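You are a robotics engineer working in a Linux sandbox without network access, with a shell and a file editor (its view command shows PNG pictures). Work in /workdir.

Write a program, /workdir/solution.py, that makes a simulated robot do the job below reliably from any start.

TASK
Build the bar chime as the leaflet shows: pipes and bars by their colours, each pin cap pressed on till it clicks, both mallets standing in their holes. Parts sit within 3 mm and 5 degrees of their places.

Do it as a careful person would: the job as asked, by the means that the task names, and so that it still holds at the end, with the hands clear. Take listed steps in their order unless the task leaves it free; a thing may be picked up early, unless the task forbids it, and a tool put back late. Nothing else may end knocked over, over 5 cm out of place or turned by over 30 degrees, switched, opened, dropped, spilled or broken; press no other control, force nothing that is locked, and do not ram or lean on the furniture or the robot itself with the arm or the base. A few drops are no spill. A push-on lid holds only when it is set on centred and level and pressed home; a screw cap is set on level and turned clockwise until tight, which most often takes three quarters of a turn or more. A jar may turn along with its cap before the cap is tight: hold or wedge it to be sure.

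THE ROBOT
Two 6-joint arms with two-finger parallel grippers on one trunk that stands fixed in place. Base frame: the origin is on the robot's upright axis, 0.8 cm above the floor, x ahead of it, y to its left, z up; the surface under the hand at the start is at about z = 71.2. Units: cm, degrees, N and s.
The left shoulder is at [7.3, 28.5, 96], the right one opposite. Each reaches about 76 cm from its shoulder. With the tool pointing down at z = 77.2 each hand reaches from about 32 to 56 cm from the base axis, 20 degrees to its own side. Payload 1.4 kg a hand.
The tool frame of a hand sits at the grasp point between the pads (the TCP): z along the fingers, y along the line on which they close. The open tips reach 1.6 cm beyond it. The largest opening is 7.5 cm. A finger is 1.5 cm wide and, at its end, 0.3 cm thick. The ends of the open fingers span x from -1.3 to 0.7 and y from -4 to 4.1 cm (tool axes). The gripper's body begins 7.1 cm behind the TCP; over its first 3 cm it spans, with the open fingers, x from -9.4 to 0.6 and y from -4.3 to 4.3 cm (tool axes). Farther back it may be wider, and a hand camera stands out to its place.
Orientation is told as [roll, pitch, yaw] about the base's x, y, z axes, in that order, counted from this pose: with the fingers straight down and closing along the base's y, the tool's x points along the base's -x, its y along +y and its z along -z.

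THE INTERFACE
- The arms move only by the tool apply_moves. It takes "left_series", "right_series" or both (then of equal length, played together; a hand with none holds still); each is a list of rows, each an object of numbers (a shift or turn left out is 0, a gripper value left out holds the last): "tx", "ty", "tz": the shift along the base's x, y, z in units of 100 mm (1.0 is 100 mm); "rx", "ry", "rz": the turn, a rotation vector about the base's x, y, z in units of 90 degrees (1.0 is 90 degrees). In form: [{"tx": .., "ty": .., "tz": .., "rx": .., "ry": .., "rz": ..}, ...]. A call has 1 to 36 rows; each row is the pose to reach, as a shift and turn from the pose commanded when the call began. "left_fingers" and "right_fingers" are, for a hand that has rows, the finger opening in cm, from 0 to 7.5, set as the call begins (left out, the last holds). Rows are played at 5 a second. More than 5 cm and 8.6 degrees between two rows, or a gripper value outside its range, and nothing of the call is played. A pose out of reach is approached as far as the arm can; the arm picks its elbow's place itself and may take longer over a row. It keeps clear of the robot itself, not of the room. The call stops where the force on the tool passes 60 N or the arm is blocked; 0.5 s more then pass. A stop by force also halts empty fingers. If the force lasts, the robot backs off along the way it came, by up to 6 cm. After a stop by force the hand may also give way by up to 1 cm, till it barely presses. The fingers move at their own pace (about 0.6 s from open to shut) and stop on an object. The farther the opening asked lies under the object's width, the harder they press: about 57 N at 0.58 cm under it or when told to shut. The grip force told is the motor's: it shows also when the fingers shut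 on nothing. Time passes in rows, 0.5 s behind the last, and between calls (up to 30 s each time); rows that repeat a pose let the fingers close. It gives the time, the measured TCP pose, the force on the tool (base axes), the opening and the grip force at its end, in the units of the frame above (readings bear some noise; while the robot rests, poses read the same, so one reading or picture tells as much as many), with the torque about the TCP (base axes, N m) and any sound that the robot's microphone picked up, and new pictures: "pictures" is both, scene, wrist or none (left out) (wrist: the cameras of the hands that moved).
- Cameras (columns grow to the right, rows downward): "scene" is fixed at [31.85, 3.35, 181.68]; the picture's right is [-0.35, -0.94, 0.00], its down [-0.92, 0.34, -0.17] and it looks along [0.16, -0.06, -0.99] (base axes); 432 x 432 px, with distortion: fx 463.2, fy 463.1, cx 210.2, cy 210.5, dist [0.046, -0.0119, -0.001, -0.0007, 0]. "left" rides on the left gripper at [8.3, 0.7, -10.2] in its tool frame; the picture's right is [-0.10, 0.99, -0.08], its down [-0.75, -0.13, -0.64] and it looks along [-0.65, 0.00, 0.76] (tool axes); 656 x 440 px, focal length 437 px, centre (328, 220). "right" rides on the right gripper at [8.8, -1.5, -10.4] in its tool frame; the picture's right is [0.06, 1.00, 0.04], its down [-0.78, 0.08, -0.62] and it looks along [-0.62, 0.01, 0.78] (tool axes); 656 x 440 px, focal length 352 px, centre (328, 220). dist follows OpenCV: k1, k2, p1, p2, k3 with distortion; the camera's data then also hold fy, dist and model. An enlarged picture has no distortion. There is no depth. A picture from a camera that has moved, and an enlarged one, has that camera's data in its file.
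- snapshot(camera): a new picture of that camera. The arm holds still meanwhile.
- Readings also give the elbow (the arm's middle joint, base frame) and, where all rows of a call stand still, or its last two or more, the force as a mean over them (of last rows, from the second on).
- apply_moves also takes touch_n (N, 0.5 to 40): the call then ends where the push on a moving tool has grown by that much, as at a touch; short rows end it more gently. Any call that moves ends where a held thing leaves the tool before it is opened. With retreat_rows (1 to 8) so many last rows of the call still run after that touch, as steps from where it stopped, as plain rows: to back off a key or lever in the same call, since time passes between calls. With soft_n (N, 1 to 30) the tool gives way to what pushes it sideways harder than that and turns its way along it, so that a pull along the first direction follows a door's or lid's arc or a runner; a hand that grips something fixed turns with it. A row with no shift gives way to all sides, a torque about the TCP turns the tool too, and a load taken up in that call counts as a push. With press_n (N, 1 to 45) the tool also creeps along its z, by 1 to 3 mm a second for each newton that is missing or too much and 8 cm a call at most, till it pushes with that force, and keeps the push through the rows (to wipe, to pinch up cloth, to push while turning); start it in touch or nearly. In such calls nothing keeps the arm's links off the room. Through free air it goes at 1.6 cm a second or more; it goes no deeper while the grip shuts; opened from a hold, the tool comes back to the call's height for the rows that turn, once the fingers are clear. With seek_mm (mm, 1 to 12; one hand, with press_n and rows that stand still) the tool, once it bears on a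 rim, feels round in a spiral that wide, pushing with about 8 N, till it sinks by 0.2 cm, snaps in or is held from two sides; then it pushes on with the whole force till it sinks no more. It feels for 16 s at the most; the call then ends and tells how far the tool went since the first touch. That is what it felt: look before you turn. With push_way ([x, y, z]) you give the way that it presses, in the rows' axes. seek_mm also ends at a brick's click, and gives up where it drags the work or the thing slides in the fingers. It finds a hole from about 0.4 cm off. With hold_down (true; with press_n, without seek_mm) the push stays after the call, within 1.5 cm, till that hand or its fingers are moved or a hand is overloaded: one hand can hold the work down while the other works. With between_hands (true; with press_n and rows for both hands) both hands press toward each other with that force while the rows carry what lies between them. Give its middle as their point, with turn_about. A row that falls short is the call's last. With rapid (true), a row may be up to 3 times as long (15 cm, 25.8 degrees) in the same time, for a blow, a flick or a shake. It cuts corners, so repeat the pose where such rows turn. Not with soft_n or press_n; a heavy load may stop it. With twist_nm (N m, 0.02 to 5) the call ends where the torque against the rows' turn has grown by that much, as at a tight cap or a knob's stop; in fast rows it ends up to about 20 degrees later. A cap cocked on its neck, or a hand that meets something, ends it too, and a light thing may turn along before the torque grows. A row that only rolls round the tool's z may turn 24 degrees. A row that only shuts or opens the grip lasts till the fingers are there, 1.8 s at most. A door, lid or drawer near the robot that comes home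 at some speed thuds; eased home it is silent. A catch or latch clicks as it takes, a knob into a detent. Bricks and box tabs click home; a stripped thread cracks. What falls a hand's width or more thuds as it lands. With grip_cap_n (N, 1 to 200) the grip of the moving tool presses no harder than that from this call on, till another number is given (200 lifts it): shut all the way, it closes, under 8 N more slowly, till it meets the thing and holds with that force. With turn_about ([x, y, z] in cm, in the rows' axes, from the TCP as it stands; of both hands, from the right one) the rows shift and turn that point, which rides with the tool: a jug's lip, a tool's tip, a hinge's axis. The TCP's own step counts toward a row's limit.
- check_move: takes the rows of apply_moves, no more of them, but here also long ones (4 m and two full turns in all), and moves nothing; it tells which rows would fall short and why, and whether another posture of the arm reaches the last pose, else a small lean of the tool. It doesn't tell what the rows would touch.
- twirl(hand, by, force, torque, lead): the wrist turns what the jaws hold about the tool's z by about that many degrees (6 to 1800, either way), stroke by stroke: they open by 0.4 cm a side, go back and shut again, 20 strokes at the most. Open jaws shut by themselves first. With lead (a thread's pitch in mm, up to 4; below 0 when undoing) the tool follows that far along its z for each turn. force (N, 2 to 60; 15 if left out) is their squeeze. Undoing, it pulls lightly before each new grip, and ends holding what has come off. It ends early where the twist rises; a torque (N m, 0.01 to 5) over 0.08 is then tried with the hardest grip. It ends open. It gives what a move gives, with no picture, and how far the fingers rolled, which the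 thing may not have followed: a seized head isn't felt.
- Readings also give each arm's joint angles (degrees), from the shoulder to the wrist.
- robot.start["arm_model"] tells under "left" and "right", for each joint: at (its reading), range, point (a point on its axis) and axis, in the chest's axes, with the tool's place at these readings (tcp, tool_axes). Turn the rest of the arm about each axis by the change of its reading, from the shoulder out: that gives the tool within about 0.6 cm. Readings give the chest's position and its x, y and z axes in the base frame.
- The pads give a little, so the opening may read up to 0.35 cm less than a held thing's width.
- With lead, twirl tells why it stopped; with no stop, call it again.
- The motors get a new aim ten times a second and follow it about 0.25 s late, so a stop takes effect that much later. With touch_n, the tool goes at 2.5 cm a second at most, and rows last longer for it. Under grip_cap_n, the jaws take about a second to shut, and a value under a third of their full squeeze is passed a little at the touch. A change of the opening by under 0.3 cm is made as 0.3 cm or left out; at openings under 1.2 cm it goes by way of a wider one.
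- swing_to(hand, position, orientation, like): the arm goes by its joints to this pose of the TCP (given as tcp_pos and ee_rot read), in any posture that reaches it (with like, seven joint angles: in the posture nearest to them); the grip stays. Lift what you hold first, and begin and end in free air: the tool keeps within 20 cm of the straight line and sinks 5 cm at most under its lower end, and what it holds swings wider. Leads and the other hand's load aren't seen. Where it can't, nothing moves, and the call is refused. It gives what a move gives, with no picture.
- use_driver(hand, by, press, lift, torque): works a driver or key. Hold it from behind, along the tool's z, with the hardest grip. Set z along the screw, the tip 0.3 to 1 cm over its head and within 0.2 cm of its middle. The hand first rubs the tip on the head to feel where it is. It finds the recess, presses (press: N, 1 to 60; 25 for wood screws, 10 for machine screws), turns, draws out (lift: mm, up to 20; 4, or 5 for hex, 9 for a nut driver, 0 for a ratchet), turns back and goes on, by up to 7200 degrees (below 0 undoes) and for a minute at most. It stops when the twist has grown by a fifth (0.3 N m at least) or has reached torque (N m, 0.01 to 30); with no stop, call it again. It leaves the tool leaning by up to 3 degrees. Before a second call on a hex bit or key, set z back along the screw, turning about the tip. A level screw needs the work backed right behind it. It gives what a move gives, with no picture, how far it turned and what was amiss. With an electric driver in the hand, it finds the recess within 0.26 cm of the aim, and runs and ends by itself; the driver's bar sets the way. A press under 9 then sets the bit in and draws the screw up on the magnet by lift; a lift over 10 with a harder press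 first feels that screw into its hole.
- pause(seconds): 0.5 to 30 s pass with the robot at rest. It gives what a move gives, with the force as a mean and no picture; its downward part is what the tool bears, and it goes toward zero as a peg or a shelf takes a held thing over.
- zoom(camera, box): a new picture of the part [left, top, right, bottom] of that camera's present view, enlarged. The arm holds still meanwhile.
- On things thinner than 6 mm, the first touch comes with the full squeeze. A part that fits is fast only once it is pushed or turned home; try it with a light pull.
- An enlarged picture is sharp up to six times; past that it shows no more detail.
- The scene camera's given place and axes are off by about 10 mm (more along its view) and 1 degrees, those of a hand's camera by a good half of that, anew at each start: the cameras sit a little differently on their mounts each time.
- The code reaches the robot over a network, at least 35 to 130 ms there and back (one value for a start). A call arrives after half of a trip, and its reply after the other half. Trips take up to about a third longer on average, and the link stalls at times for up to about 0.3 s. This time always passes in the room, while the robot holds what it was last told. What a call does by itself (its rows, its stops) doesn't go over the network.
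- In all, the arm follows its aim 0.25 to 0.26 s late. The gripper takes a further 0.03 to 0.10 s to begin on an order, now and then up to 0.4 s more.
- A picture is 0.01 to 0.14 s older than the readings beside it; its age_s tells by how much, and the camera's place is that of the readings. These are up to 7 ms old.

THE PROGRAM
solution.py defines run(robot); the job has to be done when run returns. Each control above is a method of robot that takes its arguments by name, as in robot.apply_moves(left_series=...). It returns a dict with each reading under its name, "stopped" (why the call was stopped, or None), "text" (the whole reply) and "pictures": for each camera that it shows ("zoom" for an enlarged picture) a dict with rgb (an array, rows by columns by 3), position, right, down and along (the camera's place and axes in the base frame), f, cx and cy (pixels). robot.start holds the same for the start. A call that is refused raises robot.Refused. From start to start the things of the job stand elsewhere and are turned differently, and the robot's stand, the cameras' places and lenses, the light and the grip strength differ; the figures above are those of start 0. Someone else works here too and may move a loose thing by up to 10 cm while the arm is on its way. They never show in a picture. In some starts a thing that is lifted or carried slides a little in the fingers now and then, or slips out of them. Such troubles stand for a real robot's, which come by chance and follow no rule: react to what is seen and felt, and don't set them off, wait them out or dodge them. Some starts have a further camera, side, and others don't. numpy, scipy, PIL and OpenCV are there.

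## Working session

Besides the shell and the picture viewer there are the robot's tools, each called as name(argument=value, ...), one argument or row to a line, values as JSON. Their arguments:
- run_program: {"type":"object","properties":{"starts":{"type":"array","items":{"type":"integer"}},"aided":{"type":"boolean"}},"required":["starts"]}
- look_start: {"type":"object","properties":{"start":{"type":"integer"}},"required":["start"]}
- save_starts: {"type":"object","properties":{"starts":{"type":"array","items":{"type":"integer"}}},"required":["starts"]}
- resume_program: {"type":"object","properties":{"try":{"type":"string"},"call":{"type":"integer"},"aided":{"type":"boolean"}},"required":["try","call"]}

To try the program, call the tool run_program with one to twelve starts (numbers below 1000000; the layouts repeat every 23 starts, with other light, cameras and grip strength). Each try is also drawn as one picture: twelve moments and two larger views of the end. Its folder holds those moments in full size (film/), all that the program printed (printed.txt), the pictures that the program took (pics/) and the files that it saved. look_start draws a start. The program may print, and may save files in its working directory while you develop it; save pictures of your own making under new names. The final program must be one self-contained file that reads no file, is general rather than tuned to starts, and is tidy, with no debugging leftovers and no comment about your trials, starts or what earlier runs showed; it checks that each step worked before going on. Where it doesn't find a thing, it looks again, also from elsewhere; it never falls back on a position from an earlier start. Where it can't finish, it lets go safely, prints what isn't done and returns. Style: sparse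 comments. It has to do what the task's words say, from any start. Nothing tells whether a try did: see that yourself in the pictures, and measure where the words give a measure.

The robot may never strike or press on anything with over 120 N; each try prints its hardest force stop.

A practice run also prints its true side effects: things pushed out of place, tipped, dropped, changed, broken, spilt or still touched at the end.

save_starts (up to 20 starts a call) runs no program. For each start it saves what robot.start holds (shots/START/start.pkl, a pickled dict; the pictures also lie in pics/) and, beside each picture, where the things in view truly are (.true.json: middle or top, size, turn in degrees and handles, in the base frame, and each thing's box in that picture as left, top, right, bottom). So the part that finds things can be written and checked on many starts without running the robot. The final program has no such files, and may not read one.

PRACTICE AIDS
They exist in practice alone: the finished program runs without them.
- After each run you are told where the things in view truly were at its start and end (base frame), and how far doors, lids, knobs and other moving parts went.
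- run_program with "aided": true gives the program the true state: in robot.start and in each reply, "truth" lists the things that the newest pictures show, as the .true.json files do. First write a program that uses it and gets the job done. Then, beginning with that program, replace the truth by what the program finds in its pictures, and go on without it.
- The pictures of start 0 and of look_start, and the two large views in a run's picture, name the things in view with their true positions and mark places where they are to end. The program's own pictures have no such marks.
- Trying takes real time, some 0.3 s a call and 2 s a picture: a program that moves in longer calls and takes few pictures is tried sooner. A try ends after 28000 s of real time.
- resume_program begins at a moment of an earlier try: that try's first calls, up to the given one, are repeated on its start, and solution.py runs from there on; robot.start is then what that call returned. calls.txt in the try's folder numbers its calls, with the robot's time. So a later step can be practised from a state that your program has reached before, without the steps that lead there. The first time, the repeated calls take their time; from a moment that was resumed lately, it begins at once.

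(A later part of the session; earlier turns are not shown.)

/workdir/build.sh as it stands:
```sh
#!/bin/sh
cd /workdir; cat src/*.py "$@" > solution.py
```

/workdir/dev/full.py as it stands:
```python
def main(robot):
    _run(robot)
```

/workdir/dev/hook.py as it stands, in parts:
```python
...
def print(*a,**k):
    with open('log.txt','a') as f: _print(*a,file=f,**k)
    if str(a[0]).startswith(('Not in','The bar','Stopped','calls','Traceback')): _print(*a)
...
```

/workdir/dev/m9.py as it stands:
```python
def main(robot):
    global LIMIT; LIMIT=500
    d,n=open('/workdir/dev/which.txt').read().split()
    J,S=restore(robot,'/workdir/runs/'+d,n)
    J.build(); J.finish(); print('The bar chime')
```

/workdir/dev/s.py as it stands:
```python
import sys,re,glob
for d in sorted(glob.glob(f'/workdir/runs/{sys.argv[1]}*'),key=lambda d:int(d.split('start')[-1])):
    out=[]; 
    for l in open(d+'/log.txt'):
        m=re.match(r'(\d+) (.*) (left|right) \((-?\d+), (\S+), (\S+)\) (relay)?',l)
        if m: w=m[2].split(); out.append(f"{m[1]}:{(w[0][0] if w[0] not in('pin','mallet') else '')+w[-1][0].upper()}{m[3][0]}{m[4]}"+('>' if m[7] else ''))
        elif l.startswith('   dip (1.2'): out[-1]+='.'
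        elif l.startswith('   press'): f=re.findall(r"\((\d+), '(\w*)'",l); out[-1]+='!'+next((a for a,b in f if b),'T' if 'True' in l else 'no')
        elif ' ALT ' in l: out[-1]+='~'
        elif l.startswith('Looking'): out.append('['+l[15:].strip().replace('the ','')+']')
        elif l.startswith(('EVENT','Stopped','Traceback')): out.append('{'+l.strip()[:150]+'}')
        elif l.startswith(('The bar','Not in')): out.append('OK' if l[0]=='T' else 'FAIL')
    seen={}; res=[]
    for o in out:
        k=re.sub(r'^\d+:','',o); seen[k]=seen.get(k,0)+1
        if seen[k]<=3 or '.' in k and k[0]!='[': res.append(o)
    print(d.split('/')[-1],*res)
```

```bash
cd /workdir; python dev/s.py 033; head -40 runs/033_start47/log.txt; echo "032_start33 544" > dev/which.txt; sed -i 's/LIMIT=500/LIMIT=260/' dev/m9.py; ./build.sh dev/hook.py dev/m9.py
```

```text
033_start47 248:rBl-12. 272:oBl-25. 297:yBl0. 319:gBl-25~. 345:bBl10. 367:pBl25. 400:Cl10.!24 421:Cl0.!24 442:Cl25.!24 463:Cl45.!24 484:Cr52.~!24 507:Cr52.~!24 543:Ml50.... 640:Ml80. OK
SURVEY 248 redb -14,26,-6.7; orab -14,38,-6.7; yelb -14,21,-6.7; greb -14,32,-6.8; blub -15,-1,-6.7; purb -20,-1,-6.7; pinc -19,-31,-7.1; pinc -17,-35,-7.1; pinc -20,-14,-7.1; pinc -19,-39,-7.1; pinc -25,-12,-8.5; pinc -26,-24,-8.5; malm -1,-25,8.6; malm -1,-34,8.6
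kept 248 call 248
248 red bar left (-12, 2, 1.1)  442.9
   dip (2.4, -0.15) [ 0.06 -0.02 -0.01] [ 0.07 -0.03  0.05]
   moved [-0.13  0.03  0.31] width -0.06 hold [ 0.11  0.   -0.1   0.    0.35  0.  ]
   dip (2.6, 1.5) [ 0.04  0.15 -0.52] [ 0.17  0.21 -0.14]
   sight 263  [0.86, 0.97, 0.94, 0.87] foot [0.33 0.3  1.23] lean [-1.4 -0.4] dhold [-0.   0.   0.   0.3 -0.3  0.1] lag [ 0.17  0.21 -0.14]
   dip (1.2, np.float64(-1.5583768518253898)) [ 0.08  0.11 -0.52] [ 0.13  0.12 -0.15]
   sight 267  [0.95, 0.91, 0.91, 0.84] foot [ 0.08  0.06 -1.41] lean [-0.5 -0.4] dhold [ 0.   0.  -0.  -0.   0.1 -0. ] lag [ 0.14  0.13 -0.18]
   sight 272  [0.98, 0.94, 0.91, 0.84] foot [ 0.05  0.07 -1.86] lean [-0.   0.2] dhold  lag [-0.1  -0.01 -0.31]
272 orange bar left (-25, 6, 1.35)  498.2
   dip (2.4, -0.15) [-0.09 -0.08 -0.02] [-0.03  0.03  0.25]
   moved [-0.23  0.12  0.5 ] width 0.01 hold [ 0.    0.    0.06  0.    0.33 -0.  ]
   dip (2.6, 1.5) [-0.57 -0.16 -0.78] [-0.37 -0.22 -0.49]
   sight 288  [0.95, 0.95, 0.94, 0.89] foot [-0.46 -0.39  0.76] lean [-4.2  7.6] dhold [-0.  -0.   0.  -7.9 -0.8 -3.9] lag [-0.37 -0.22 -0.49]
   dip (1.2, np.float64(-1.5583768518253898)) [-0.4  -0.15 -0.51] [-0.33 -0.22 -0.23]
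   sight 292  [0.67, 0.91, 0.89, 0.89] foot [-0.02 -0.12 -1.31] lean [0.9 0.8] dhold [-0.  -0.   0.   0.  -0.1 -0. ] lag [-0.34 -0.26 -0.37]
   sight 297  [0.53, 0.94, 0.88, 0.87] foot [-0.02 -0.11 -1.85] lean [ 0.3 -0.2] dhold  lag [-0.23  0.04 -0.36]
297 yellow bar left (0, 2, 1.1)  553.9
   dip (2.4, -0.15) [-0.07 -0.03 -0.06] [ 0.04 -0.02  0.05]
   moved [-0.06  0.04  0.26] width -0.06 hold [ 0.    0.   -0.12  0.    0.17 -0.  ]
   dip (2.6, 1.5) [-0.09  0.07 -0.42] [-0.08  0.1  -0.33]
   sight 310  [0.96, 0.77, 0.84, 0.88] foot [-0.05  0.1   1.12] lean [-0.1 -0.7] dhold [ 0.  -0.   0.1 -0.3 -0.4 -0.1] lag [-0.08  0.1  -0.33]
   dip (1.2, np.float64(-1.5583768518253898)) [-0.13  0.07 -0.4 ] [ 0.02  0.02 -0.04]
   sight 314  [0.95, 0.84, 0.88, 0.86] foot [ 0.08  0.07 -1.21] lean [-0.  -0.3] dhold [ 0.   0.  -0.   0.1  0.1  0. ] lag [ 0.02  0.03 -0.05]
   sight 319  [0.9, 0.92, 0.8, 0.88] foot [ 0.06  0.06 -1.84] lean [ 0.3 -0.3] dhold  lag [-0.14 -0.03 -0.47]
319 green bar left (-25, 3.5, 1.35)  599.0
   dip (2.4, -0.15) [ 0.01 -0.    0.01] [-0.01  0.06  0.11]
   moved [-0.33  0.09  1.07] width -0.06 hold [ 0.03  0.   -0.04  0.    0.08  0.  ]
   dip (2.6, 1.5) [-0.38 -0.05 -0.67] [-0.32 -0.11 -0.32]
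   sight 336 ALT [0.82, 0.93, 0.85, 0.84] foot [-0.55 -0.36  0.41] lean [1.5 4.9] dhold [-0.4 -0.   0.5 -2.  -3.6 -1.8] lag [-0.32 -0.11 -0.32]
   dip (1.2, np.float64(-1.5583768518253898)) [-0.38 -0.05 -0.64] [-0.28 -0.13 -0.36]
   sight 340  [0.83, 0.85, 0.82, 0.85] foot [-0.08 -0.05 -1.52] lean [1.1 0.5] dhold [-0.   0.   0.   0.2 -0.   0.2] lag [-0.3  -0.16 -0.43]
   sight 345  [0.83, 0.91, 0.81, 0.84] foot [-0.04 -0.07 -1.83] lean [ 0.1 -0.2] dhold  lag [-0.15  0.23 -0.45]
345 blue bar left (10, -2, 1.1)  661.3
   dip (2.4, -0.15) [-0.09  0.02 -0.08] [ 0.18 -0.07  0.23]
   moved [-0.01 -0.01  0.12] width -0.06 hold [0.13 0.   0.06 0.   0.24 0.  ]
   dip (2.6, 1.5) [-0.21 -0.03 -0.34] [-0.21  0.08 -0.37]
   sight 358  [0.97, 0.96, 0.84, 0.81] foot [-0.26  0.08  1.21] lean [0.4 0.3] dhold [ 0.  -0.  -0.1  0.5  0.1  0.4] lag [-0.21  0.08 -0.36]
   dip (1.2, np.float64(-1.5583768518253898)) [-0.1   0.02 -0.3 ] [-0.16 -0.03 -0.2 ]
```

View /workdir/runs/033_start47/film.png

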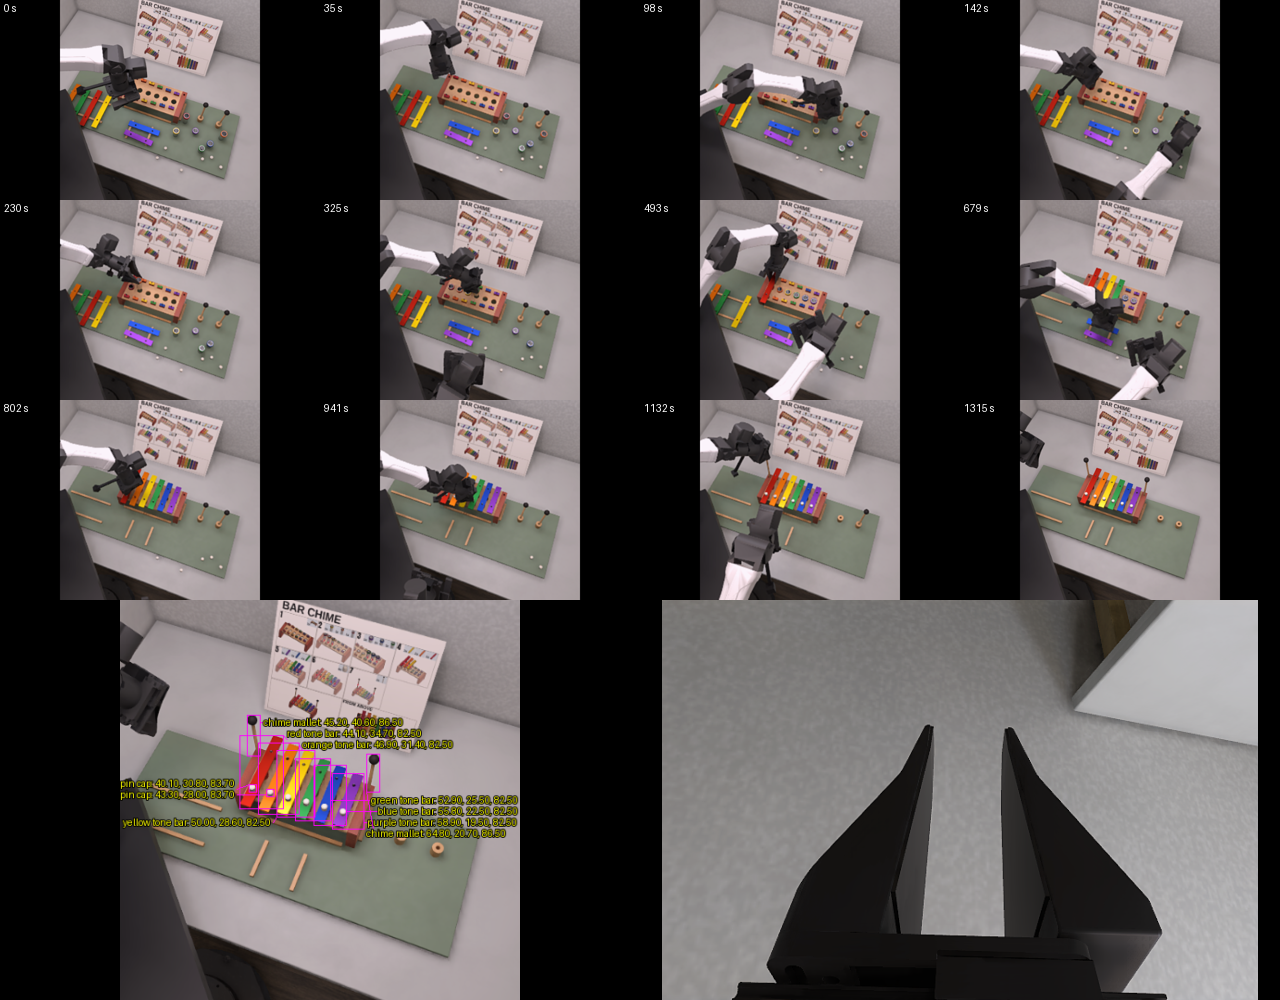

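resume_program(
  try="032_start33",
  call=544,
)

```text
start 33: the program ran to its end; ended at 1404 s after 226 calls; force stops 0; side effects: none; picture: runs/034_start33/film.png
truly, at the start (base frame, cm): red collared pipe middle [48.6, -7.2, 77.0], turned 79.0 degrees; red tone bar middle [36.5, 38.7, 74.6], turned -85.0 degrees; orange collared pipe middle [45.4, -19.2, 76.5], turned 68.0 degrees; orange tone bar middle [35.5, 50.0, 74.6], turned -85.0 degrees; yellow collared pipe middle [39.2, -20.7, 76.1], turned -27.0 degrees; yellow tone bar middle [37.0, 33.1, 74.6], turned -85.0 degrees; green collared pipe middle [51.0, -22.9, 75.6], turned 102.0 degrees; green tone bar middle [36.0, 44.4, 74.6], turned -85.0 degrees; blue collared pipe middle [39.9, -15.3, 75.3], turned -92.0 degrees; blue tone bar middle [32.1, 9.1, 74.6], turned 13.0 degrees; purple collared pipe middle [37.0, -12.5, 75.0], turned 48.0 degrees; purple tone bar middle [38.3, 12.5, 74.6], turned 5.0 degrees; chime mallet middle [53.7, -10.6, 82.0], turned -85.0 degrees; chime mallet middle [54.5, -19.4, 82.0], turned -85.0 degrees; pin cap middle [27.5, 0.8, 72.5], turned 72.0 degrees; pin cap middle [27.5, -6.5, 72.5], turned 28.0 degrees
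truly, at the end (base frame, cm): red tone bar middle [51.5, 24.3, 83.2], turned -85.0 degrees; orange tone bar middle [51.8, 20.0, 83.2], turned -85.0 degrees; yellow collared pipe middle [52.2, 15.9, 79.4], turned -21.0 degrees; yellow tone bar middle [52.2, 15.9, 83.2], turned -85.0 degrees; green collared pipe middle [52.6, 11.7, 79.9], turned 148.0 degrees; green tone bar middle [52.5, 11.7, 83.2], turned -85.0 degrees; blue collared pipe middle [53.0, 7.5, 80.2], turned -74.0 degrees; blue tone bar middle [53.0, 7.5, 83.2], turned 95.0 degrees; purple collared pipe middle [53.4, 3.4, 80.6], turned 67.0 degrees; purple tone bar middle [53.3, 3.4, 83.2], turned -85.0 degrees; chime mallet middle [56.3, 28.0, 87.1], turned -54.0 degrees; chime mallet middle [58.7, 0.4, 87.1], turned -54.0 degrees; pin cap middle [46.1, 23.7, 84.3], turned 153.0 degrees; pin cap middle [46.8, 19.6, 84.3], turned 70.0 degrees; pin cap middle [47.5, 15.4, 84.3], turned 73.0 degrees; pin cap middle [48.2, 11.3, 84.3], turned 109.0 degrees
The bar chime
calls 227 real 382 cpu 36 MB 329
```

```bash
cd /workdir; python dev/s.py 034; sed -n '/^543 /,$p' runs/033_start47/log.txt | cut -c1-200; cat dev/w8.py | head -40
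```

```text
034_start33 557:Cl0~.!no.!38 590:Cr25.!24 627:Ml50.. 674:Mr50.... OK
543 mallet left (50, 0, 0.5)  1067.8
   dip (2.4, -0.15) [-0.03 -0.15  0.1 ] [-0.07 -0.02  0.03]
   moved [ 0.2  -0.16 -0.23] width -0.18 hold [-0.08  0.   -0.03  0.   -0.14 -0.  ]
   dip (2.6, 1.5) [-0.11  0.1  -0.08] [-0.13  0.06  0.11]
   sight 557  [0.99, 0.99, 0.97, 0.32, 0.81, 0.88] foot [0.04 0.39 1.72] lean [-0.6 -0.7] dhold [-0.2 -0.   0.  -0.3 -1.4 -0.2] lag [-0.13  0.05  0.11]
   dip (1.2, np.float64(-0.95)) [-0.05 -0.02 -0.11] [0.38 0.13 0.88]
   sight 562  [1.0, 0.98, 0.86, 0.41, 0.79, 0.86] foot [ 0.14 -0.39  0.  ] lean [0.7 0.6] dhold [ 0.1  0.  -0.1  0.2  3.   0. ] lag [0.79 0.25 0.86]
   dip (2.6, 1.5) [-0.25 -0.   -0.14] [-0.13 -0.    0.08]
   sight 567  [1.0, 0.99, 0.9, 0.29, 0.79, 0.87] foot [-0.71 -0.29  1.6 ] lean [1.9 0.6] dhold [-0.1 -0.   0.1 -0.2 -1.2 -0.2] lag [-0.13 -0.    0.08]
   dip (1.2, np.float64(-0.95)) [-0.11 -0.06 -0.22] [0.33 0.12 0.9 ]
   sight 572  [1.0, 0.97, 0.87, 0.42, 0.78, 0.87] foot [ 0.24 -0.28  0.02] lean [0.2 0.3] dhold [ 0.1  0.  -0.1  0.2  2.4  0.1] lag [0.73 0.23 0.88]
   dip (2.6, 1.5) [-0.14  0.06 -0.1 ] [-0.13  0.03  0.14]
   sight 577  [1.0, 0.99, 0.9, 0.58, 0.83, 0.86] foot [-0.65 -0.42  1.72] lean [1.8 0.9] dhold [-0.  -0.   0.1  0.1  0.1  0. ] lag [-0.13  0.03  0.14]
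   dip (1.2, np.float64(-0.95)) [-0.08  0.01 -0.08] [0.33 0.11 0.97]
   sight 582  [0.99, 0.99, 0.93, 0.52, 0.79, 0.88] foot [ 0.35 -0.03 -0.02] lean [-0.  -0.2] dhold [ 0.  -0.  -0.1  0.2  1.5  0.1] lag [0.81 0.2  0.95]
   dip (2.6, 1.5) [-0.24 -0.01 -0.22] [-0.12 -0.01  0.13]
   sight 587  [1.0, 1.0, 0.89, 0.26, 0.81, 0.87] foot [-0.59 -0.08  1.54] lean [1.6 0.3] dhold [-0.1  0.   0.1 -0.  -0.5 -0.2] lag [-0.12 -0.01  0.13]
   dip (1.2, np.float64(-0.95)) [-0.13  0.01 -0.19] [-0.02  0.1   0.35]
   sight 592  [1.0, 0.99, 0.86, 0.65, 0.77, 0.85] foot [ 0.03  0.02 -0.49] lean [-0.2 -0.5] dhold [ 0.1  0.  -0.1  0.1  0.8  0.2] lag [0.13 0.22 0.35]
   sight 596  [1.0, 1.0, 0.79, 0.54, 0.82, 0.86] foot [ 0.02 -0.01 -2.67] lean [-0.1 -0. ] dhold [-0.   0.   0.1  0.3 -0.2 -0.1] lag [0.08 0.19 0.23]
   sight 605  [1.0, 0.99, 0.77, 0.78, 0.82, 0.86] foot [ 0.03 -0.01 -2.95] lean [-2.1  1.4] dhold  lag [0.7  0.36 0.58]
   sight 615  [0.99, 0.91, 0.79, 0.62, 0.83, 0.86] foot [-0.05 -0.02 -2.98] lean [3.4 1.3] dhold  lag [0.06 0.14 0.12]
   sight 625  [0.99, 0.97, 0.83, 0.69, 0.82, 0.86] foot [-0.11  0.03 -2.94] lean [4.5 0.1] dhold  lag [0.15 0.16 0.16]
   sight 635  [0.96, 1.0, 0.74, 0.72, 0.8, 0.86] foot [-0.07  0.05 -2.99] lean [1.  0.3] dhold  lag [0.49 0.12 0.39]
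   sight 640  [0.91, 0.99, 0.86, 0.76, 0.82, 0.86] foot [-0.06  0.05 -2.92] lean [ 0.7 -0.1] dhold  lag [-0.16 -0.08 -0.31]
640 mallet left (80, 0, 0.5)  1233.3
   dip (2.4, -0.15) [-0.01  0.03  0.03] [-0.05 -0.02  0.43]
   moved [ 0.25 -0.2  -0.1 ] width -0.18 hold [ 0.31  0.    0.05  0.    0.31 -0.  ]
   dip (2.6, 1.5) [-0.14  0.03 -0.28] [-0.02  0.06  0.11]
   sight 654  [0.97, 0.79, 1.0, 0.0, 0.76, 0.72] foot [0.13 0.55 1.73] lean [-1.2 -1.3] dhold [-0.1 -0.   0.  -0.2 -0.7  1.3] lag [-0.02  0.06  0.11]
   dip (1.2, np.float64(-0.95)) [-0.1   0.03 -0.17] [-0.05  0.    0.32]
   sight 659  [0.97, 0.97, 0.87, 0.0, 0.72, 0.72] foot [-0.03  0.03 -0.63] lean [-0.1 -0. ] dhold [0.  0.  0.  0.1 0.1 0. ] lag [0.06 0.03 0.32]
   sight 663  [0.97, 0.99, 0.81, 0.0, 0.76, 0.7] foot [-0.05  0.   -2.77] lean [0.1 0.1] dhold [-0.   0.  -0.   0.1 -0.1  0. ] lag [0.   0.05 0.22]
   sight 672  [0.99, 0.91, 0.78, 0.0, 0.75, 0.71] foot [ 0.01  0.   -2.99] lean [-1.5  0.5] dhold  lag [ 0.37 -0.07  0.57]
   sight 682  [0.97, 0.94, 0.72, 0.0, 0.75, 0.71] foot [-0.02  0.   -3.  ] lean [-0.4  0.6] dhold  lag [0.13 0.05 0.25]
   sight 687  [1.0, 0.97, 0.84, 0.71, 0.77, 0.75] foot [-0.02  0.   -2.95] lean [-0.5  0.5] dhold  lag [ 0.02 -0.1   0.04]
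The bar chime
calls 450 real 1079 cpu 94 MB 278
from dv import *
D={6:([(43.5,37.8),(45.7,34.3),(47.9,30.7),(50.1,27.2),(52.3,23.7),(54.5,20.1)],[(43.5,37.9),(45.7,34.3),(47.9,30.7),(50.2,27.2),(52.3,23.7),(54.7,20.1)],[(45.8,43.1),(60.8,19.9)]),
10:([(51.6,24.3),(51.9,20),(52.3,15.9),(52.7,11.7),(53.1,7.5),(53.5,3.4)],[(51.6,24.3),(51.9,20.1),(52.3,15.8),(52.7,11.8),(53,7.5),(53.4,3.4)],[(56.6,28.3),(58.9,.8)]),
24:([(55.7,18.3),(55.7,14.05),(55.7,9.8),(55.7,5.6),(55.7,1.4),(55.7,-2.8)],[(55.8,18.3),(55.7,14),(55.7,9.9),(55.7,5.6),(55.6,1.4),(55.6,-2.9)],[(61.2,21.5),(60.4,-6.1)]),
26:([(55,24.2),(55.3,20.1),(55.5,16.1),(55.6,12.2),(55.9,8.1),(56.1,4.2)],[(55.1,24.2),(55.3,20.1),(55.5,16.1),(55.6,12),(55.9,8.1),(56.2,4.1)],[(59.4,28),(61.2,1.2)]),
8:([(54.3,17.4),(54.5,13),(54.8,8.8),(55.1,4.6),(55.4,.2),(55.7,-4)],[(54.3,17.4),(54.5,13),(54.8,8.8),(55.2,4.6),(55.5,.2),(55.6,-4)],[(59,21.4),(61,-7)])}
for k,(p,b,m) in D.items():
    c=lambda x:np.array(x)@[1,1j]; y=1j*(2.5-np.arange(6))*4.1; a,o=np.polyfit(y,(3*c(p)+c(b))/4,1); u=a/abs(a)
    print(k,round(abs(a),3),'bars',np.abs(c(b)-o-a*y).round(2),'mallets',((c(m)-o-a*np.array([4.935+13.535j,4.935-13.535j]))/u).round(2))
```

```bash
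cd /workdir; ls runs/034_start33 | grep -v '\.pkl$\|\.jpg$'; ls runs/034_start33/film; cat runs/034_start33/printed.txt | cut -c1-300; for d in runs/032_* runs/033* runs/034*; do echo $d; awk '/^[0-9]+ mallet/{if(l)print l; l=""; m=1} m&&/sight/{l=$0} END{print l}' $d/log.txt | sed 's/.*foot/foot/; s/dhold.*//'; done
```

```text
calls.txt
film
film.png
log.txt
pics
printed.txt
solution.py
00_0s.png
01_44s.png
02_101s.png
03_153s.png
04_245s.png
05_345s.png
06_541s.png
07_746s.png
08_919s.png
09_1027s.png
10_1238s.png
11_1404s.png
The bar chime
calls 227 real 382 cpu 36 MB 329
runs/032_start29
foot [-0.04 -0.01 -2.88] lean [ 0.1 -0.3] 
foot [-0.08  0.02 -2.92] lean [-0.1 -0.2] 
runs/032_start31
foot [-0.    0.04 -2.97] lean [-1.3  0.5] 
foot [ 0.02 -0.02 -2.96] lean [-0.9 -0.6] 
runs/032_start33

runs/032_start34
foot [-0.04  0.04 -2.78] lean [ 0.2 -0.1] 
foot [-0.08  0.02 -2.79] lean [-0.5 -0.7] 
runs/032_start47

runs/032_start49
foot [-0.06  0.05 -2.83] lean [-0.3 -0.2] 
foot [-0.   -0.1  -2.81] lean [-0.   0.1] 
runs/033_start47
foot [-0.06  0.05 -2.92] lean [ 0.7 -0.1] 
foot [-0.02  0.   -2.95] lean [-0.5  0.5] 
runs/034_start33
foot [-0.01 -0.01 -2.91] lean [-0.9 -0.5] 
foot [-0.02 -0.09 -2.89] lean [-0.1  0.1] 
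```

```bash
cd /workdir/dev; cat > w9.py <<'E'
"""stdin lines: tag  bar xy x6  mallet xy x2"""
import sys,numpy as np
np.set_printoptions(precision=2,suppress=True,linewidth=190)
for l in sys.stdin:
    t,*v=l.split(); c=np.array(v,float).reshape(-1,2)@[1,1j]; b,m=c[:6],c[6:]
    y=1j*(2.5-np.arange(6))*4.1; a,o=np.polyfit(y,b,1); H=o+a*np.array([4.935+13.535j,4.935-13.535j])
    print(t,'s',round(abs(a),3),'row',np.abs(b-o-a*y),'mallets',np.abs(m[:,None]-H).min(1))
E
python w9.py <<'E'
47 43.9 34.6 47.0 31.6 49.9 28.6 52.8 25.5 55.9 22.5 58.8 19.5 45.2 40.6 64.8 20.7
33 51.5 24.3 51.8 20.0 52.2 15.9 52.55 11.7 53.0 7.5 53.35 3.4 56.3 28.0 58.7 0.4
E
cd ..; cp -r src dev/src_035; ./build.sh dev/hook.py dev/full.py
```

```text
47 s 1.035 row [0.05 0.08 0.04 0.08 0.06 0.02] mallets [0.02 0.07]
33 s 1.023 row [0.07 0.07 0.02 0.04 0.05 0.04] mallets [0.13 0.07]
```

run_program(
  starts=[46,48,50,51,53,54,55,57],
)

```text
start 46: the program ran to its end; ended at 1189 s after 617 calls; force stops 0; side effects: none; picture: runs/035_start46/film.png
truly, at the start (base frame, cm): red collared pipe middle [51.0, -21.6, 76.2], turned 129.0 degrees; red tone bar middle [36.2, 27.7, 73.9], turned -77.0 degrees; orange collared pipe middle [44.9, -17.2, 75.8], turned 15.0 degrees; orange tone bar middle [33.6, 38.5, 73.9], turned -77.0 degrees; yellow collared pipe middle [52.0, -26.5, 75.4], turned -105.0 degrees; yellow tone bar middle [37.5, 22.3, 73.9], turned -77.0 degrees; green collared pipe middle [44.3, -24.9, 74.9], turned 45.0 degrees; green tone bar middle [34.9, 33.1, 73.9], turned -77.0 degrees; blue collared pipe middle [57.3, -32.7, 74.7], turned -78.0 degrees; blue tone bar middle [41.0, 1.9, 73.9], turned -164.0 degrees; purple collared pipe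 middle [48.1, -32.6, 74.3], turned 22.0 degrees; purple tone bar middle [36.0, 1.3, 73.9], turned -167.0 degrees; chime mallet middle [59.6, -17.4, 81.2], turned -77.0 degrees; chime mallet middle [61.6, -26.0, 81.2], turned -77.0 degrees; pin cap middle [33.4, -15.8, 71.9], turned 47.0 degrees; pin cap middle [41.0, -18.4, 73.2], turned -14.0 degrees
truly, at the end (base frame, cm): red tone bar middle [52.7, 15.9, 82.3], turned -77.0 degrees; orange tone bar middle [53.6, 11.9, 82.3], turned -77.0 degrees; yellow collared pipe middle [54.6, 7.8, 78.7], turned -47.0 degrees; yellow tone bar middle [54.5, 7.9, 82.3], turned -77.0 degrees; green collared pipe middle [55.6, 3.9, 79.1], turned 89.0 degrees; green tone bar middle [55.5, 3.8, 82.3], turned -77.0 degrees; blue collared pipe middle [56.5, -0.2, 79.4], turned -21.0 degrees; blue tone bar middle [56.4, -0.3, 82.3], turned 103.0 degrees; purple collared pipe middle [57.5, -4.2, 79.8], turned 80.0 degrees; purple tone bar middle [57.4, -4.3, 82.3], turned 103.0 degrees; chime mallet middle [56.7, 20.2, 86.1], turned -49.0 degrees; chime mallet middle [63.1, -6.4, 86.1], turned -61.0 degrees; pin cap middle [47.6, 14.6, 83.4], turned 90.0 degrees; pin cap middle [48.8, 10.7, 83.4], turned 13.0 degrees; pin cap middle [50.1, 6.7, 83.4], turned -102.0 degrees; pin cap middle [52.6, -1.1, 83.4], turned -46.0 degrees
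The bar chime is built.
calls 618 real 1198 cpu 129 MB 276

start 48: the program ran to its end; ended at 1199 s after 605 calls; force stops 0; side effects: none; picture: runs/035_start48/film.png
truly, at the start (base frame, cm): red collared pipe middle [51.0, -33.5, 77.2], turned -75.0 degrees; red tone bar middle [48.3, 30.1, 74.9], turned -98.0 degrees; orange collared pipe middle [48.4, -17.2, 76.8], turned -75.0 degrees; orange tone bar middle [50.0, 41.0, 74.9], turned -98.0 degrees; yellow collared pipe middle [38.9, -30.7, 76.4], turned -25.0 degrees; yellow tone bar middle [47.5, 24.7, 74.9], turned -98.0 degrees; green collared pipe middle [42.7, -24.7, 76.0], turned -130.0 degrees; green tone bar middle [49.2, 35.5, 74.9], turned -98.0 degrees; blue collared pipe middle [43.3, -10.0, 75.7], turned -106.0 degrees; blue tone bar middle [43.2, 4.6, 74.9], turned 164.0 degrees; purple collared pipe middle [39.6, -19.8, 75.3], turned -47.0 degrees; purple tone bar middle [39.4, 8.0, 74.9], turned 169.0 degrees; chime mallet middle [53.3, -20.3, 82.1], turned -98.0 degrees; chime mallet middle [52.1, -28.7, 82.1], turned -98.0 degrees; pin cap middle [36.4, -5.6, 74.3], turned -174.0 degrees; pin cap middle [28.1, -11.0, 72.9], turned 131.0 degrees
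truly, at the end (base frame, cm): red tone bar middle [59.1, 13.0, 83.3], turned -98.0 degrees; orange tone bar middle [58.5, 9.1, 83.3], turned -98.0 degrees; yellow tone bar middle [57.9, 4.9, 83.3], turned -99.0 degrees; green collared pipe middle [57.4, 1.0, 80.1], turned -91.0 degrees; green tone bar middle [57.3, 1.0, 83.3], turned -98.0 degrees; blue collared pipe middle [56.9, -3.1, 80.4], turned -84.0 degrees; blue tone bar middle [56.8, -3.1, 83.3], turned 82.0 degrees; purple collared pipe middle [56.2, -7.1, 80.8], turned -8.0 degrees; purple tone bar middle [56.1, -7.0, 83.3], turned 82.0 degrees; chime mallet middle [64.5, 15.6, 87.1], turned -52.0 degrees; chime mallet middle [60.6, -11.0, 87.1], turned -84.0 degrees; pin cap middle [54.0, 13.8, 84.4], turned -137.0 degrees; pin cap middle [53.7, 9.7, 84.4], turned 170.0 degrees; pin cap middle [53.4, 5.7, 84.4], turned 5.0 degrees; pin cap middle [52.8, -2.5, 84.4], turned -8.0 degrees; pin cap middle [53.2, 1.6, 84.4], turned -33.0 degrees
The bar chime is built.
calls 606 real 1208 cpu 138 MB 332

start 50: the program ran to its end; ended at 1396 s after 737 calls; force stops 0; side effects: none; picture: runs/035_start50/film.png
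truly, at the start (base frame, cm): red collared pipe middle [45.9, -22.7, 76.5], turned 28.0 degrees; red tone bar middle [35.1, 30.1, 74.2], turned -75.0 degrees; orange collared pipe middle [45.3, -15.1, 76.1], turned -167.0 degrees; orange tone bar middle [32.3, 40.6, 74.2], turned -75.0 degrees; yellow collared pipe middle [54.0, -18.3, 75.7], turned 143.0 degrees; yellow tone bar middle [36.5, 24.8, 74.2], turned -75.0 degrees; green collared pipe middle [49.8, -15.8, 75.2], turned -9.0 degrees; green tone bar middle [33.7, 35.3, 74.2], turned -75.0 degrees; blue collared pipe middle [55.8, -29.8, 75.0], turned 52.0 degrees; blue tone bar middle [34.7, 4.7, 74.2], turned -159.0 degrees; purple collared pipe middle [50.2, -26.5, 74.6], turned 167.0 degrees; purple tone bar middle [41.3, 4.6, 74.2], turned 13.0 degrees; chime mallet middle [59.4, -13.8, 81.3], turned -75.0 degrees; chime mallet middle [61.6, -22.1, 81.4], turned -75.0 degrees; pin cap middle [29.8, -10.1, 72.2], turned 108.0 degrees; pin cap middle [36.1, -18.7, 72.2], turned -139.0 degrees
truly, at the end (base frame, cm): red collared pipe middle [51.5, 18.8, 78.1], turned 57.0 degrees; red tone bar middle [51.5, 18.9, 82.5], turned -75.0 degrees; orange collared pipe middle [52.6, 15.0, 78.5], turned -167.0 degrees; orange tone bar middle [52.6, 15.0, 82.5], turned -75.0 degrees; yellow collared pipe middle [53.6, 11.0, 78.9], turned -172.0 degrees; yellow tone bar middle [53.5, 11.1, 82.5], turned -75.0 degrees; green collared pipe middle [54.7, 7.2, 79.4], turned -10.0 degrees; green tone bar middle [54.6, 7.1, 82.5], turned -75.0 degrees; blue collared pipe middle [55.8, 3.2, 79.6], turned 126.0 degrees; blue tone bar middle [55.7, 3.3, 82.5], turned -75.0 degrees; purple collared pipe middle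 [56.7, -0.7, 80.0], turned -134.0 degrees; purple tone bar middle [56.6, -0.6, 82.5], turned -74.0 degrees; chime mallet middle [55.2, 23.2, 86.2], turned -31.0 degrees; chime mallet middle [62.3, -2.6, 86.2], turned -60.0 degrees; pin cap middle [46.6, 17.5, 83.6], turned 123.0 degrees; pin cap middle [49.2, 9.8, 83.6], turned -111.0 degrees
The bar chime is built.
calls 738 real 1439 cpu 146 MB 337

start 51: the program ran to its end; ended at 1321 s after 648 calls; force stops 0; side effects: none; picture: runs/035_start51/film.png
truly, at the start (base frame, cm): red collared pipe middle [54.6, -23.3, 77.5], turned 68.0 degrees; red tone bar middle [36.6, 30.2, 75.0], turned -78.0 degrees; orange collared pipe middle [61.6, -32.2, 77.0], turned -154.0 degrees; orange tone bar middle [34.2, 41.5, 75.0], turned -78.0 degrees; yellow collared pipe middle [52.5, -12.7, 76.6], turned -77.0 degrees; yellow tone bar middle [37.8, 24.5, 75.0], turned -78.0 degrees; green collared pipe middle [48.5, -24.4, 76.1], turned 9.0 degrees; green tone bar middle [35.4, 35.8, 75.0], turned -78.0 degrees; blue collared pipe middle [48.9, -16.4, 75.8], turned 96.0 degrees; blue tone bar middle [34.6, 0.5, 75.0], turned 19.0 degrees; purple collared pipe middle [50.1, -32.4, 75.4], turned -100.0 degrees; purple tone bar middle [39.3, 3.3, 75.0], turned -161.0 degrees; chime mallet middle [60.0, -17.9, 82.7], turned -78.0 degrees; chime mallet middle [61.9, -26.7, 82.7], turned -78.0 degrees; pin cap middle [36.3, -13.4, 74.3], turned 176.0 degrees; pin cap middle [40.7, -16.0, 74.3], turned 170.0 degrees
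truly, at the end (base frame, cm): red collared pipe middle [53.5, 17.3, 79.2], turned 95.0 degrees; red tone bar middle [53.5, 17.2, 83.8], turned -78.0 degrees; orange collared pipe middle [54.4, 13.0, 79.6], turned -127.0 degrees; orange tone bar middle [54.3, 13.0, 83.8], turned -78.0 degrees; yellow collared pipe middle [55.2, 8.8, 80.0], turned -65.0 degrees; yellow tone bar middle [55.2, 8.9, 83.8], turned -78.0 degrees; green collared pipe middle [56.2, 4.6, 80.5], turned 51.0 degrees; green tone bar middle [56.1, 4.7, 83.8], turned -79.0 degrees; blue collared pipe middle [57.1, 0.4, 80.8], turned 142.0 degrees; blue tone bar middle [57.0, 0.5, 83.8], turned -78.0 degrees; purple collared pipe middle [58.0, -3.7, 81.2], turned -38.0 degrees; purple tone bar middle [57.9, -3.8, 83.8], turned 103.0 degrees; chime mallet middle [57.8, 21.6, 87.9], turned -34.0 degrees; chime mallet middle [63.5, -6.0, 87.9], turned -47.0 degrees; pin cap middle [48.1, 16.1, 85.0], turned -143.0 degrees; pin cap middle [49.3, 12.0, 85.0], turned -148.0 degrees
The bar chime is built.
calls 649 real 1300 cpu 138 MB 277

start 53: the program ran to its end; ended at 1385 s after 748 calls; force stops 0; side effects: none; picture: runs/035_start53/film.png
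truly, at the start (base frame, cm): red collared pipe middle [52.8, -11.0, 77.0], turned -163.0 degrees; red tone bar middle [33.5, 51.4, 74.5], turned -79.0 degrees; orange collared pipe middle [50.5, -2.4, 76.5], turned -158.0 degrees; orange tone bar middle [31.3, 62.7, 74.5], turned -79.0 degrees; yellow collared pipe middle [50.9, 8.0, 76.1], turned -109.0 degrees; yellow tone bar middle [34.7, 45.8, 74.5], turned -79.0 degrees; green collared pipe middle [44.8, -11.5, 75.6], turned -165.0 degrees; green tone bar middle [32.4, 57.1, 74.5], turned -79.0 degrees; blue collared pipe middle [44.0, -4.7, 75.3], turned 59.0 degrees; blue tone bar middle [38.3, 25.1, 74.5], turned -169.0 degrees; purple collared pipe middle [43.4, 6.9, 74.9], turned 74.0 degrees; purple tone bar middle [33.0, 25.1, 74.5], turned -175.0 degrees; chime mallet middle [56.3, 3.3, 82.1], turned -79.0 degrees; chime mallet middle [58.0, -5.4, 82.1], turned -79.0 degrees; pin cap middle [33.8, 6.1, 73.8], turned 16.0 degrees; pin cap middle [30.1, 4.2, 72.4], turned -51.0 degrees
truly, at the end (base frame, cm): red collared pipe middle [50.3, 38.4, 78.7], turned -104.0 degrees; red tone bar middle [50.3, 38.3, 83.3], turned -78.0 degrees; orange collared pipe middle [51.1, 34.2, 79.1], turned -163.0 degrees; orange tone bar middle [51.1, 34.1, 83.3], turned -79.0 degrees; yellow collared pipe middle [51.9, 30.0, 79.5], turned -99.0 degrees; yellow tone bar middle [51.9, 30.0, 83.3], turned -79.0 degrees; green collared pipe middle [52.7, 25.8, 80.0], turned -155.0 degrees; green tone bar middle [52.7, 25.9, 83.3], turned -79.0 degrees; blue collared pipe middle [53.6, 21.7, 80.3], turned 71.0 degrees; blue tone bar middle [53.6, 21.6, 83.3], turned -79.0 degrees; purple collared pipe middle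 [54.4, 17.5, 80.7], turned 70.0 degrees; purple tone bar middle [54.4, 17.5, 83.3], turned -79.0 degrees; chime mallet middle [54.6, 42.8, 87.3], turned -34.0 degrees; chime mallet middle [60.1, 15.1, 87.3], turned -64.0 degrees; pin cap middle [44.9, 37.3, 84.5], turned 71.0 degrees; pin cap middle [46.1, 33.2, 84.5], turned 32.0 degrees
The bar chime is built.
calls 749 real 1379 cpu 158 MB 366

start 54: the program ran to its end; ended at 1221 s after 607 calls; force stops 0; side effects: none; picture: runs/035_start54/film.png
truly, at the start (base frame, cm): red collared pipe middle [49.1, -14.0, 76.3], turned -3.0 degrees; red tone bar middle [39.3, 32.4, 73.9], turned -86.0 degrees; orange collared pipe middle [49.9, -31.2, 75.8], turned 51.0 degrees; orange tone bar middle [38.6, 43.9, 73.9], turned -86.0 degrees; yellow collared pipe middle [43.5, -19.9, 75.4], turned 29.0 degrees; yellow tone bar middle [39.7, 26.6, 73.9], turned -86.0 degrees; green collared pipe middle [46.5, -24.5, 74.9], turned 117.0 degrees; green tone bar middle [39.0, 38.1, 73.9], turned -86.0 degrees; blue collared pipe middle [40.3, -17.1, 74.6], turned 85.0 degrees; blue tone bar middle [36.0, 5.1, 73.9], turned -173.0 degrees; purple collared pipe middle [43.4, -27.6, 74.2], turned -175.0 degrees; purple tone bar middle [40.2, 5.2, 73.9], turned -171.0 degrees; chime mallet middle [55.6, -18.2, 81.4], turned -86.0 degrees; chime mallet middle [56.2, -27.1, 81.4], turned -86.0 degrees; pin cap middle [30.9, -2.2, 71.8], turned -90.0 degrees; pin cap middle [34.6, -7.9, 73.2], turned -176.0 degrees
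truly, at the end (base frame, cm): red collared pipe middle [54.3, 17.3, 78.0], turned 31.0 degrees; red tone bar middle [54.2, 17.3, 82.6], turned -85.0 degrees; orange collared pipe middle [54.5, 13.0, 78.4], turned 86.0 degrees; orange tone bar middle [54.6, 13.1, 82.6], turned -86.0 degrees; yellow collared pipe middle [54.8, 8.8, 78.8], turned 19.0 degrees; yellow tone bar middle [54.8, 8.9, 82.6], turned -86.0 degrees; green collared pipe middle [55.0, 4.5, 79.3], turned 154.0 degrees; green tone bar middle [55.1, 4.5, 82.6], turned -87.0 degrees; blue collared pipe middle [55.4, 0.3, 79.6], turned 105.0 degrees; blue tone bar middle [55.3, 0.3, 82.6], turned 94.0 degrees; purple collared pipe middle [55.6, -4.1, 80.0], turned -120.0 degrees; purple tone bar middle [55.6, -4.0, 82.6], turned 94.0 degrees; chime mallet middle [59.1, 21.1, 86.6], turned -55.0 degrees; chime mallet middle [61.0, -7.0, 86.6], turned -70.0 degrees; pin cap middle [48.8, 16.9, 83.8], turned 79.0 degrees; pin cap middle [49.4, 12.7, 83.8], turned -140.0 degrees
The bar chime is built.
calls 608 real 1246 cpu 139 MB 277

start 55: the program ran to its end; ended at 1131 s after 575 calls; force stops 0; side effects: none; picture: runs/035_start55/film.png
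truly, at the start (base frame, cm): red collared pipe middle [51.3, -17.0, 76.1], turned -140.0 degrees; red tone bar middle [36.9, 38.0, 73.8], turned -82.0 degrees; orange collared pipe middle [52.4, -10.7, 75.7], turned -14.0 degrees; orange tone bar middle [35.4, 48.8, 73.8], turned -82.0 degrees; yellow collared pipe middle [51.4, -21.7, 75.3], turned -78.0 degrees; yellow tone bar middle [37.7, 32.6, 73.8], turned -82.0 degrees; green collared pipe middle [43.8, -20.4, 74.8], turned -82.0 degrees; green tone bar middle [36.2, 43.4, 73.8], turned -82.0 degrees; blue collared pipe middle [39.0, -13.2, 74.6], turned -94.0 degrees; blue tone bar middle [40.0, 12.8, 73.8], turned -172.0 degrees; purple collared pipe middle [37.6, -3.2, 74.2], turned -119.0 degrees; purple tone bar middle [34.4, 12.0, 73.8], turned 8.0 degrees; chime mallet middle [55.9, -8.5, 81.0], turned -82.0 degrees; chime mallet middle [57.1, -17.3, 81.0], turned -82.0 degrees; pin cap middle [27.3, 1.4, 71.8], turned 144.0 degrees; pin cap middle [35.5, -5.8, 73.1], turned -104.0 degrees
truly, at the end (base frame, cm): red collared pipe middle [52.1, 24.8, 77.7], turned -102.0 degrees; red tone bar middle [52.1, 24.8, 82.1], turned -82.0 degrees; orange collared pipe middle [52.6, 20.7, 78.1], turned -52.0 degrees; orange tone bar middle [52.6, 20.7, 82.1], turned -82.0 degrees; yellow collared pipe middle [53.2, 16.7, 78.5], turned -55.0 degrees; yellow tone bar middle [53.2, 16.7, 82.1], turned -82.0 degrees; green collared pipe middle [53.7, 12.7, 79.0], turned -91.0 degrees; green tone bar middle [53.7, 12.8, 82.1], turned -82.0 degrees; blue collared pipe middle [54.3, 8.7, 79.3], turned -88.0 degrees; blue tone bar middle [54.4, 8.7, 82.1], turned 98.0 degrees; purple collared pipe middle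 [54.9, 4.7, 79.6], turned -97.0 degrees; purple tone bar middle [54.8, 4.8, 82.1], turned 98.0 degrees; chime mallet middle [56.5, 28.6, 85.9], turned -52.0 degrees; chime mallet middle [60.3, 2.2, 85.9], turned -51.0 degrees; pin cap middle [46.9, 24.0, 83.2], turned -166.0 degrees; pin cap middle [47.8, 20.1, 83.2], turned -22.0 degrees
The bar chime is built.
calls 576 real 1067 cpu 136 MB 274

start 57: the program ran to its end; ended at 1357 s after 685 calls; force stops 0; side effects: none; picture: runs/035_start57/film.png
truly, at the start (base frame, cm): red collared pipe middle [54.8, -7.4, 76.1], turned -67.0 degrees; red tone bar middle [27.4, 32.6, 73.8], turned -59.0 degrees; orange collared pipe middle [61.0, -12.4, 75.7], turned -17.0 degrees; orange tone bar middle [21.9, 41.9, 73.8], turned -59.0 degrees; yellow collared pipe middle [58.6, -18.5, 75.3], turned -115.0 degrees; yellow tone bar middle [30.2, 28.0, 73.8], turned -59.0 degrees; green collared pipe middle [47.7, -8.1, 74.9], turned 60.0 degrees; green tone bar middle [24.7, 37.3, 73.8], turned -59.0 degrees; blue collared pipe middle [54.3, -14.2, 74.6], turned 122.0 degrees; blue tone bar middle [38.3, 10.9, 73.8], turned -158.0 degrees; purple collared pipe middle [63.5, -15.7, 74.2], turned -102.0 degrees; purple tone bar middle [35.5, 5.6, 73.8], turned -158.0 degrees; chime mallet middle [62.6, -2.8, 80.9], turned -59.0 degrees; chime mallet middle [66.9, -10.0, 80.9], turned -59.0 degrees; pin cap middle [37.5, -10.4, 71.9], turned -145.0 degrees; pin cap middle [43.7, -11.4, 73.2], turned -177.0 degrees
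truly, at the end (base frame, cm): red collared pipe middle [46.3, 26.4, 77.7], turned -22.0 degrees; red tone bar middle [46.4, 26.4, 82.0], turned -60.0 degrees; orange collared pipe middle [48.3, 23.0, 78.1], turned -16.0 degrees; orange tone bar middle [48.4, 22.9, 82.0], turned -60.0 degrees; yellow collared pipe middle [50.4, 19.4, 78.5], turned -86.0 degrees; yellow tone bar middle [50.4, 19.4, 82.0], turned -59.0 degrees; green collared pipe middle [52.4, 16.0, 79.0], turned 75.0 degrees; green tone bar middle [52.4, 15.9, 82.0], turned 120.0 degrees; blue collared pipe middle [54.6, 12.6, 79.2], turned 122.0 degrees; blue tone bar middle [54.5, 12.5, 82.0], turned -59.0 degrees; purple collared pipe middle [56.5, 9.1, 79.6], turned -87.0 degrees; purple tone bar middle [56.5, 9.0, 82.0], turned -60.0 degrees; chime mallet middle [48.8, 31.6, 85.8], turned -25.0 degrees; chime mallet middle [62.3, 8.8, 85.8], turned -44.0 degrees; pin cap middle [41.9, 23.7, 83.1], turned -117.0 degrees; pin cap middle [44.2, 20.4, 83.1], turned -130.0 degrees
The bar chime is built.
calls 686 real 1309 cpu 142 MB 282
```

```bash
cd /workdir; python dev/s.py 035; python dev/w9.py <<'E'
46 52.7 15.9 53.6 11.9 54.6 7.8 55.6 3.9 56.5 -0.2 57.5 -4.2 56.7 20.2 63.1 -6.4
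48 59.1 13.0 58.5 9.1 57.9 4.9 57.4 1.0 56.9 -3.1 56.2 -7.1 64.5 15.6 60.6 -11.0
50 51.5 18.8 52.6 15.0 53.6 11.0 54.7 7.2 55.8 3.2 56.7 -0.7 55.2 23.2 62.3 -2.6
51 53.5 17.3 54.4 13.0 55.2 8.8 56.2 4.6 57.1 0.4 58.0 -3.7 57.8 21.6 63.5 -6.0
53 50.3 38.4 51.1 34.2 51.9 30.0 52.7 25.8 53.6 21.7 54.4 17.5 54.6 42.8 60.1 15.1
54 54.3 17.3 54.5 13.0 54.8 8.8 55.0 4.5 55.4 0.3 55.6 -4.1 59.1 21.1 61.0 -7.0
55 52.1 24.8 52.6 20.7 53.2 16.7 53.7 12.7 54.3 8.7 54.9 4.7 56.5 28.6 60.3 2.2
57 46.3 26.4 48.3 23.0 50.4 19.4 52.4 16.0 54.6 12.6 56.5 9.1 48.8 31.6 62.3 8.8
E
```

```text
035_start46 56:rPr52.. 86:oPl39. 109:yPr45. 132:gPr39. 157:bPr39. 179:pPr32. 211:rBl10. 233:oBl25. 255:yBl25. 277:gBl39. 299:bBr32. 322:pBr32. 354:Cl18.!24 375:Cl32.!24 397:Cr32.!24 419:Cr32.!24 440:Cr25.!24 461:Cr25.!24 492:Ml70. 569:Mr50. OK
035_start48 60:rPr0> 72:rPl32. 95:oPl45. 117:yPr45. 140:gPr39. 162:bPr32. 184:pPr32. 220:rBl25. 242:oBl25. 264:yBl32. 286:gBl32. 308:bBr32. 331:pBr25. 367:Cl18.!24 388:Cl18.!24 410:Cl32.!no.!38 442:Cr32.!24 464:Cr25.!24 485:Cr-12.!24 520:Ml60. 567:Mr50. OK
035_start50 62:rPl52. 84:oPl32. 107:yPr45. 130:gPl39. 153:bPr45. 176:pPr32. 214:rBl10. 236:oBl18. 258:yBl18. 280:gBl32. 302:bBl32. 325:pBr32. 364:Cl0.!no.!38 395:Cl32.!24 417:Cr32.!no.!38 450:Cr32.!no.!38 483:Cr25.!no.!38 516:Cr25.!no.!38 564:Ml60. 631:Mr50....~ OK
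035_start51 56:rPr52. 78:oPr52. 100:yPr45. 122:gPr39. 144:bPr39. 166:pPr32. 198:rBl10. 220:oBl25. 242:yBl25. 264:gBl39 {EVENT 272 ['stopped in row 5 (left hand): the held thing left the tool; the commanded pose is now the measured one']} [left arm: stopped in row 5 (left hand): held thing left tool; commanded pose is now measured one.] 284:gBl39~. 306:bBr32. 329:pBr32. 361:Cl18.!no.!38 392:Cl25.!no.!38 424:Cr32.!no.!38 457:Cr32.!no.!38 490:Cr25.!no.!38 522:Cr25.!no.!38 563:Ml70. 600:Mr50. OK
035_start53 63:rPl39. 85:oPl25. 108:yPl25. 130:gPl25. 153:bPl18. 176:pPl18. 213:rBl10 {EVENT 221 ['stopped in row 6 (left hand): the held thing left the tool; the commanded pose is now the measured one']} [left arm: stopped in row 6 (left hand): held thing left tool; commanded pose is now measured one.] 237:rBl10~. 259:oBl10. 296:yBl10. 318:gBl10. 340:bBl10. 362:pBl10. 399:Cl0.!no.!38 430:Cl0.!no.!38 462:Cl0.!no.!38 494:Cl10.!no.!38 526:Cl18.!no.!38 558:Cr45~.!no.!50 608:Ml40.. 689:Ml50.~ OK
035_start54 58:rPl39. 80:oPr52. 103:yPl39. 126:gPr39. 149:bPl32. 172:pPr32. 205:rBl18. 227:oBl18. 249:yBl18. 271:gBl25. 293:bBr32. 316:pBr32. 348:Cl18 351:Cl90> 363:Cr90.!24 385:Cl10.!24 407:Cl32.!24 428:Cr32.!24 450:Cr25.!24 471:Cr25.!24 502:Ml60. 539:Mr50.. OK
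035_start55 58:rPl45. 81:oPl45. 103:yPr52. 126:gPl39. 149:bPl25. 172:pPl25. 204:rBl10. 226:oBl10. 248:yBl10. 270:gBl18. 292:bBr39. 315:pBl25. 348:Cl0.!24 369:Cl0.!24 391:Cl0.!24 413:Cl18.!24 434:Cl32.!24 455:Cr32 [pin cap is not where it was.] 468:Cr32.!24 499:Ml50. 537:Mr50. OK
035_start57 58:rPl39. 80:oPl60. 102:yPr52. 125:gPl25. 148:bPl45. 170:pPr45. 204:rBl0. 226:oBl-12. 250:yBl10. 272:gBl-25 [green bar is not in fingers.] 290:gBl-25 293:gBl0 [green bar is not in fingers.] 310:gBl-25~. 335:bBl25. 358:pBl32 {EVENT 367 ['stopped in row 6 (left hand): the held thing left the tool; the commanded pose is now the measured one']} [left arm: stopped in row 6 (left hand): held thing left tool; commanded pose is now measured one.] 379:pBl32. 412:Cl10.!24 433:Cl25.!24 454:Cr39.!24 476:Cr39.!24 497:Cr39.!24 518:Cr39.!24 550:Ml50~... 617:Mr60..~ OK
46 s 1.008 row [0.02 0.04 0.06 0.07 0.03 0.01] mallets [0.09 0.14]
48 s 0.992 row [0.04 0.09 0.09 0.05 0.09 0.05] mallets [0.12 0.05]
50 s 0.986 row [0.06 0.06 0.04 0.07 0.08 0.07] mallets [0.19 0.05]
51 s 1.048 row [0.07 0.04 0.09 0.04 0.04 0.07] mallets [0.09 0.27]
53 s 1.038 row [0.03 0.   0.03 0.06 0.05 0.01] mallets [0.1  0.04]
54 s 1.043 row [0.04 0.05 0.03 0.07 0.09 0.06] mallets [0.1  0.14]
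55 s 0.989 row [0.06 0.05 0.03 0.05 0.01 0.04] mallets [0.07 0.16]
57 s 0.981 row [0.02 0.07 0.08 0.05 0.11 0.05] mallets [0.04 0.06]
```

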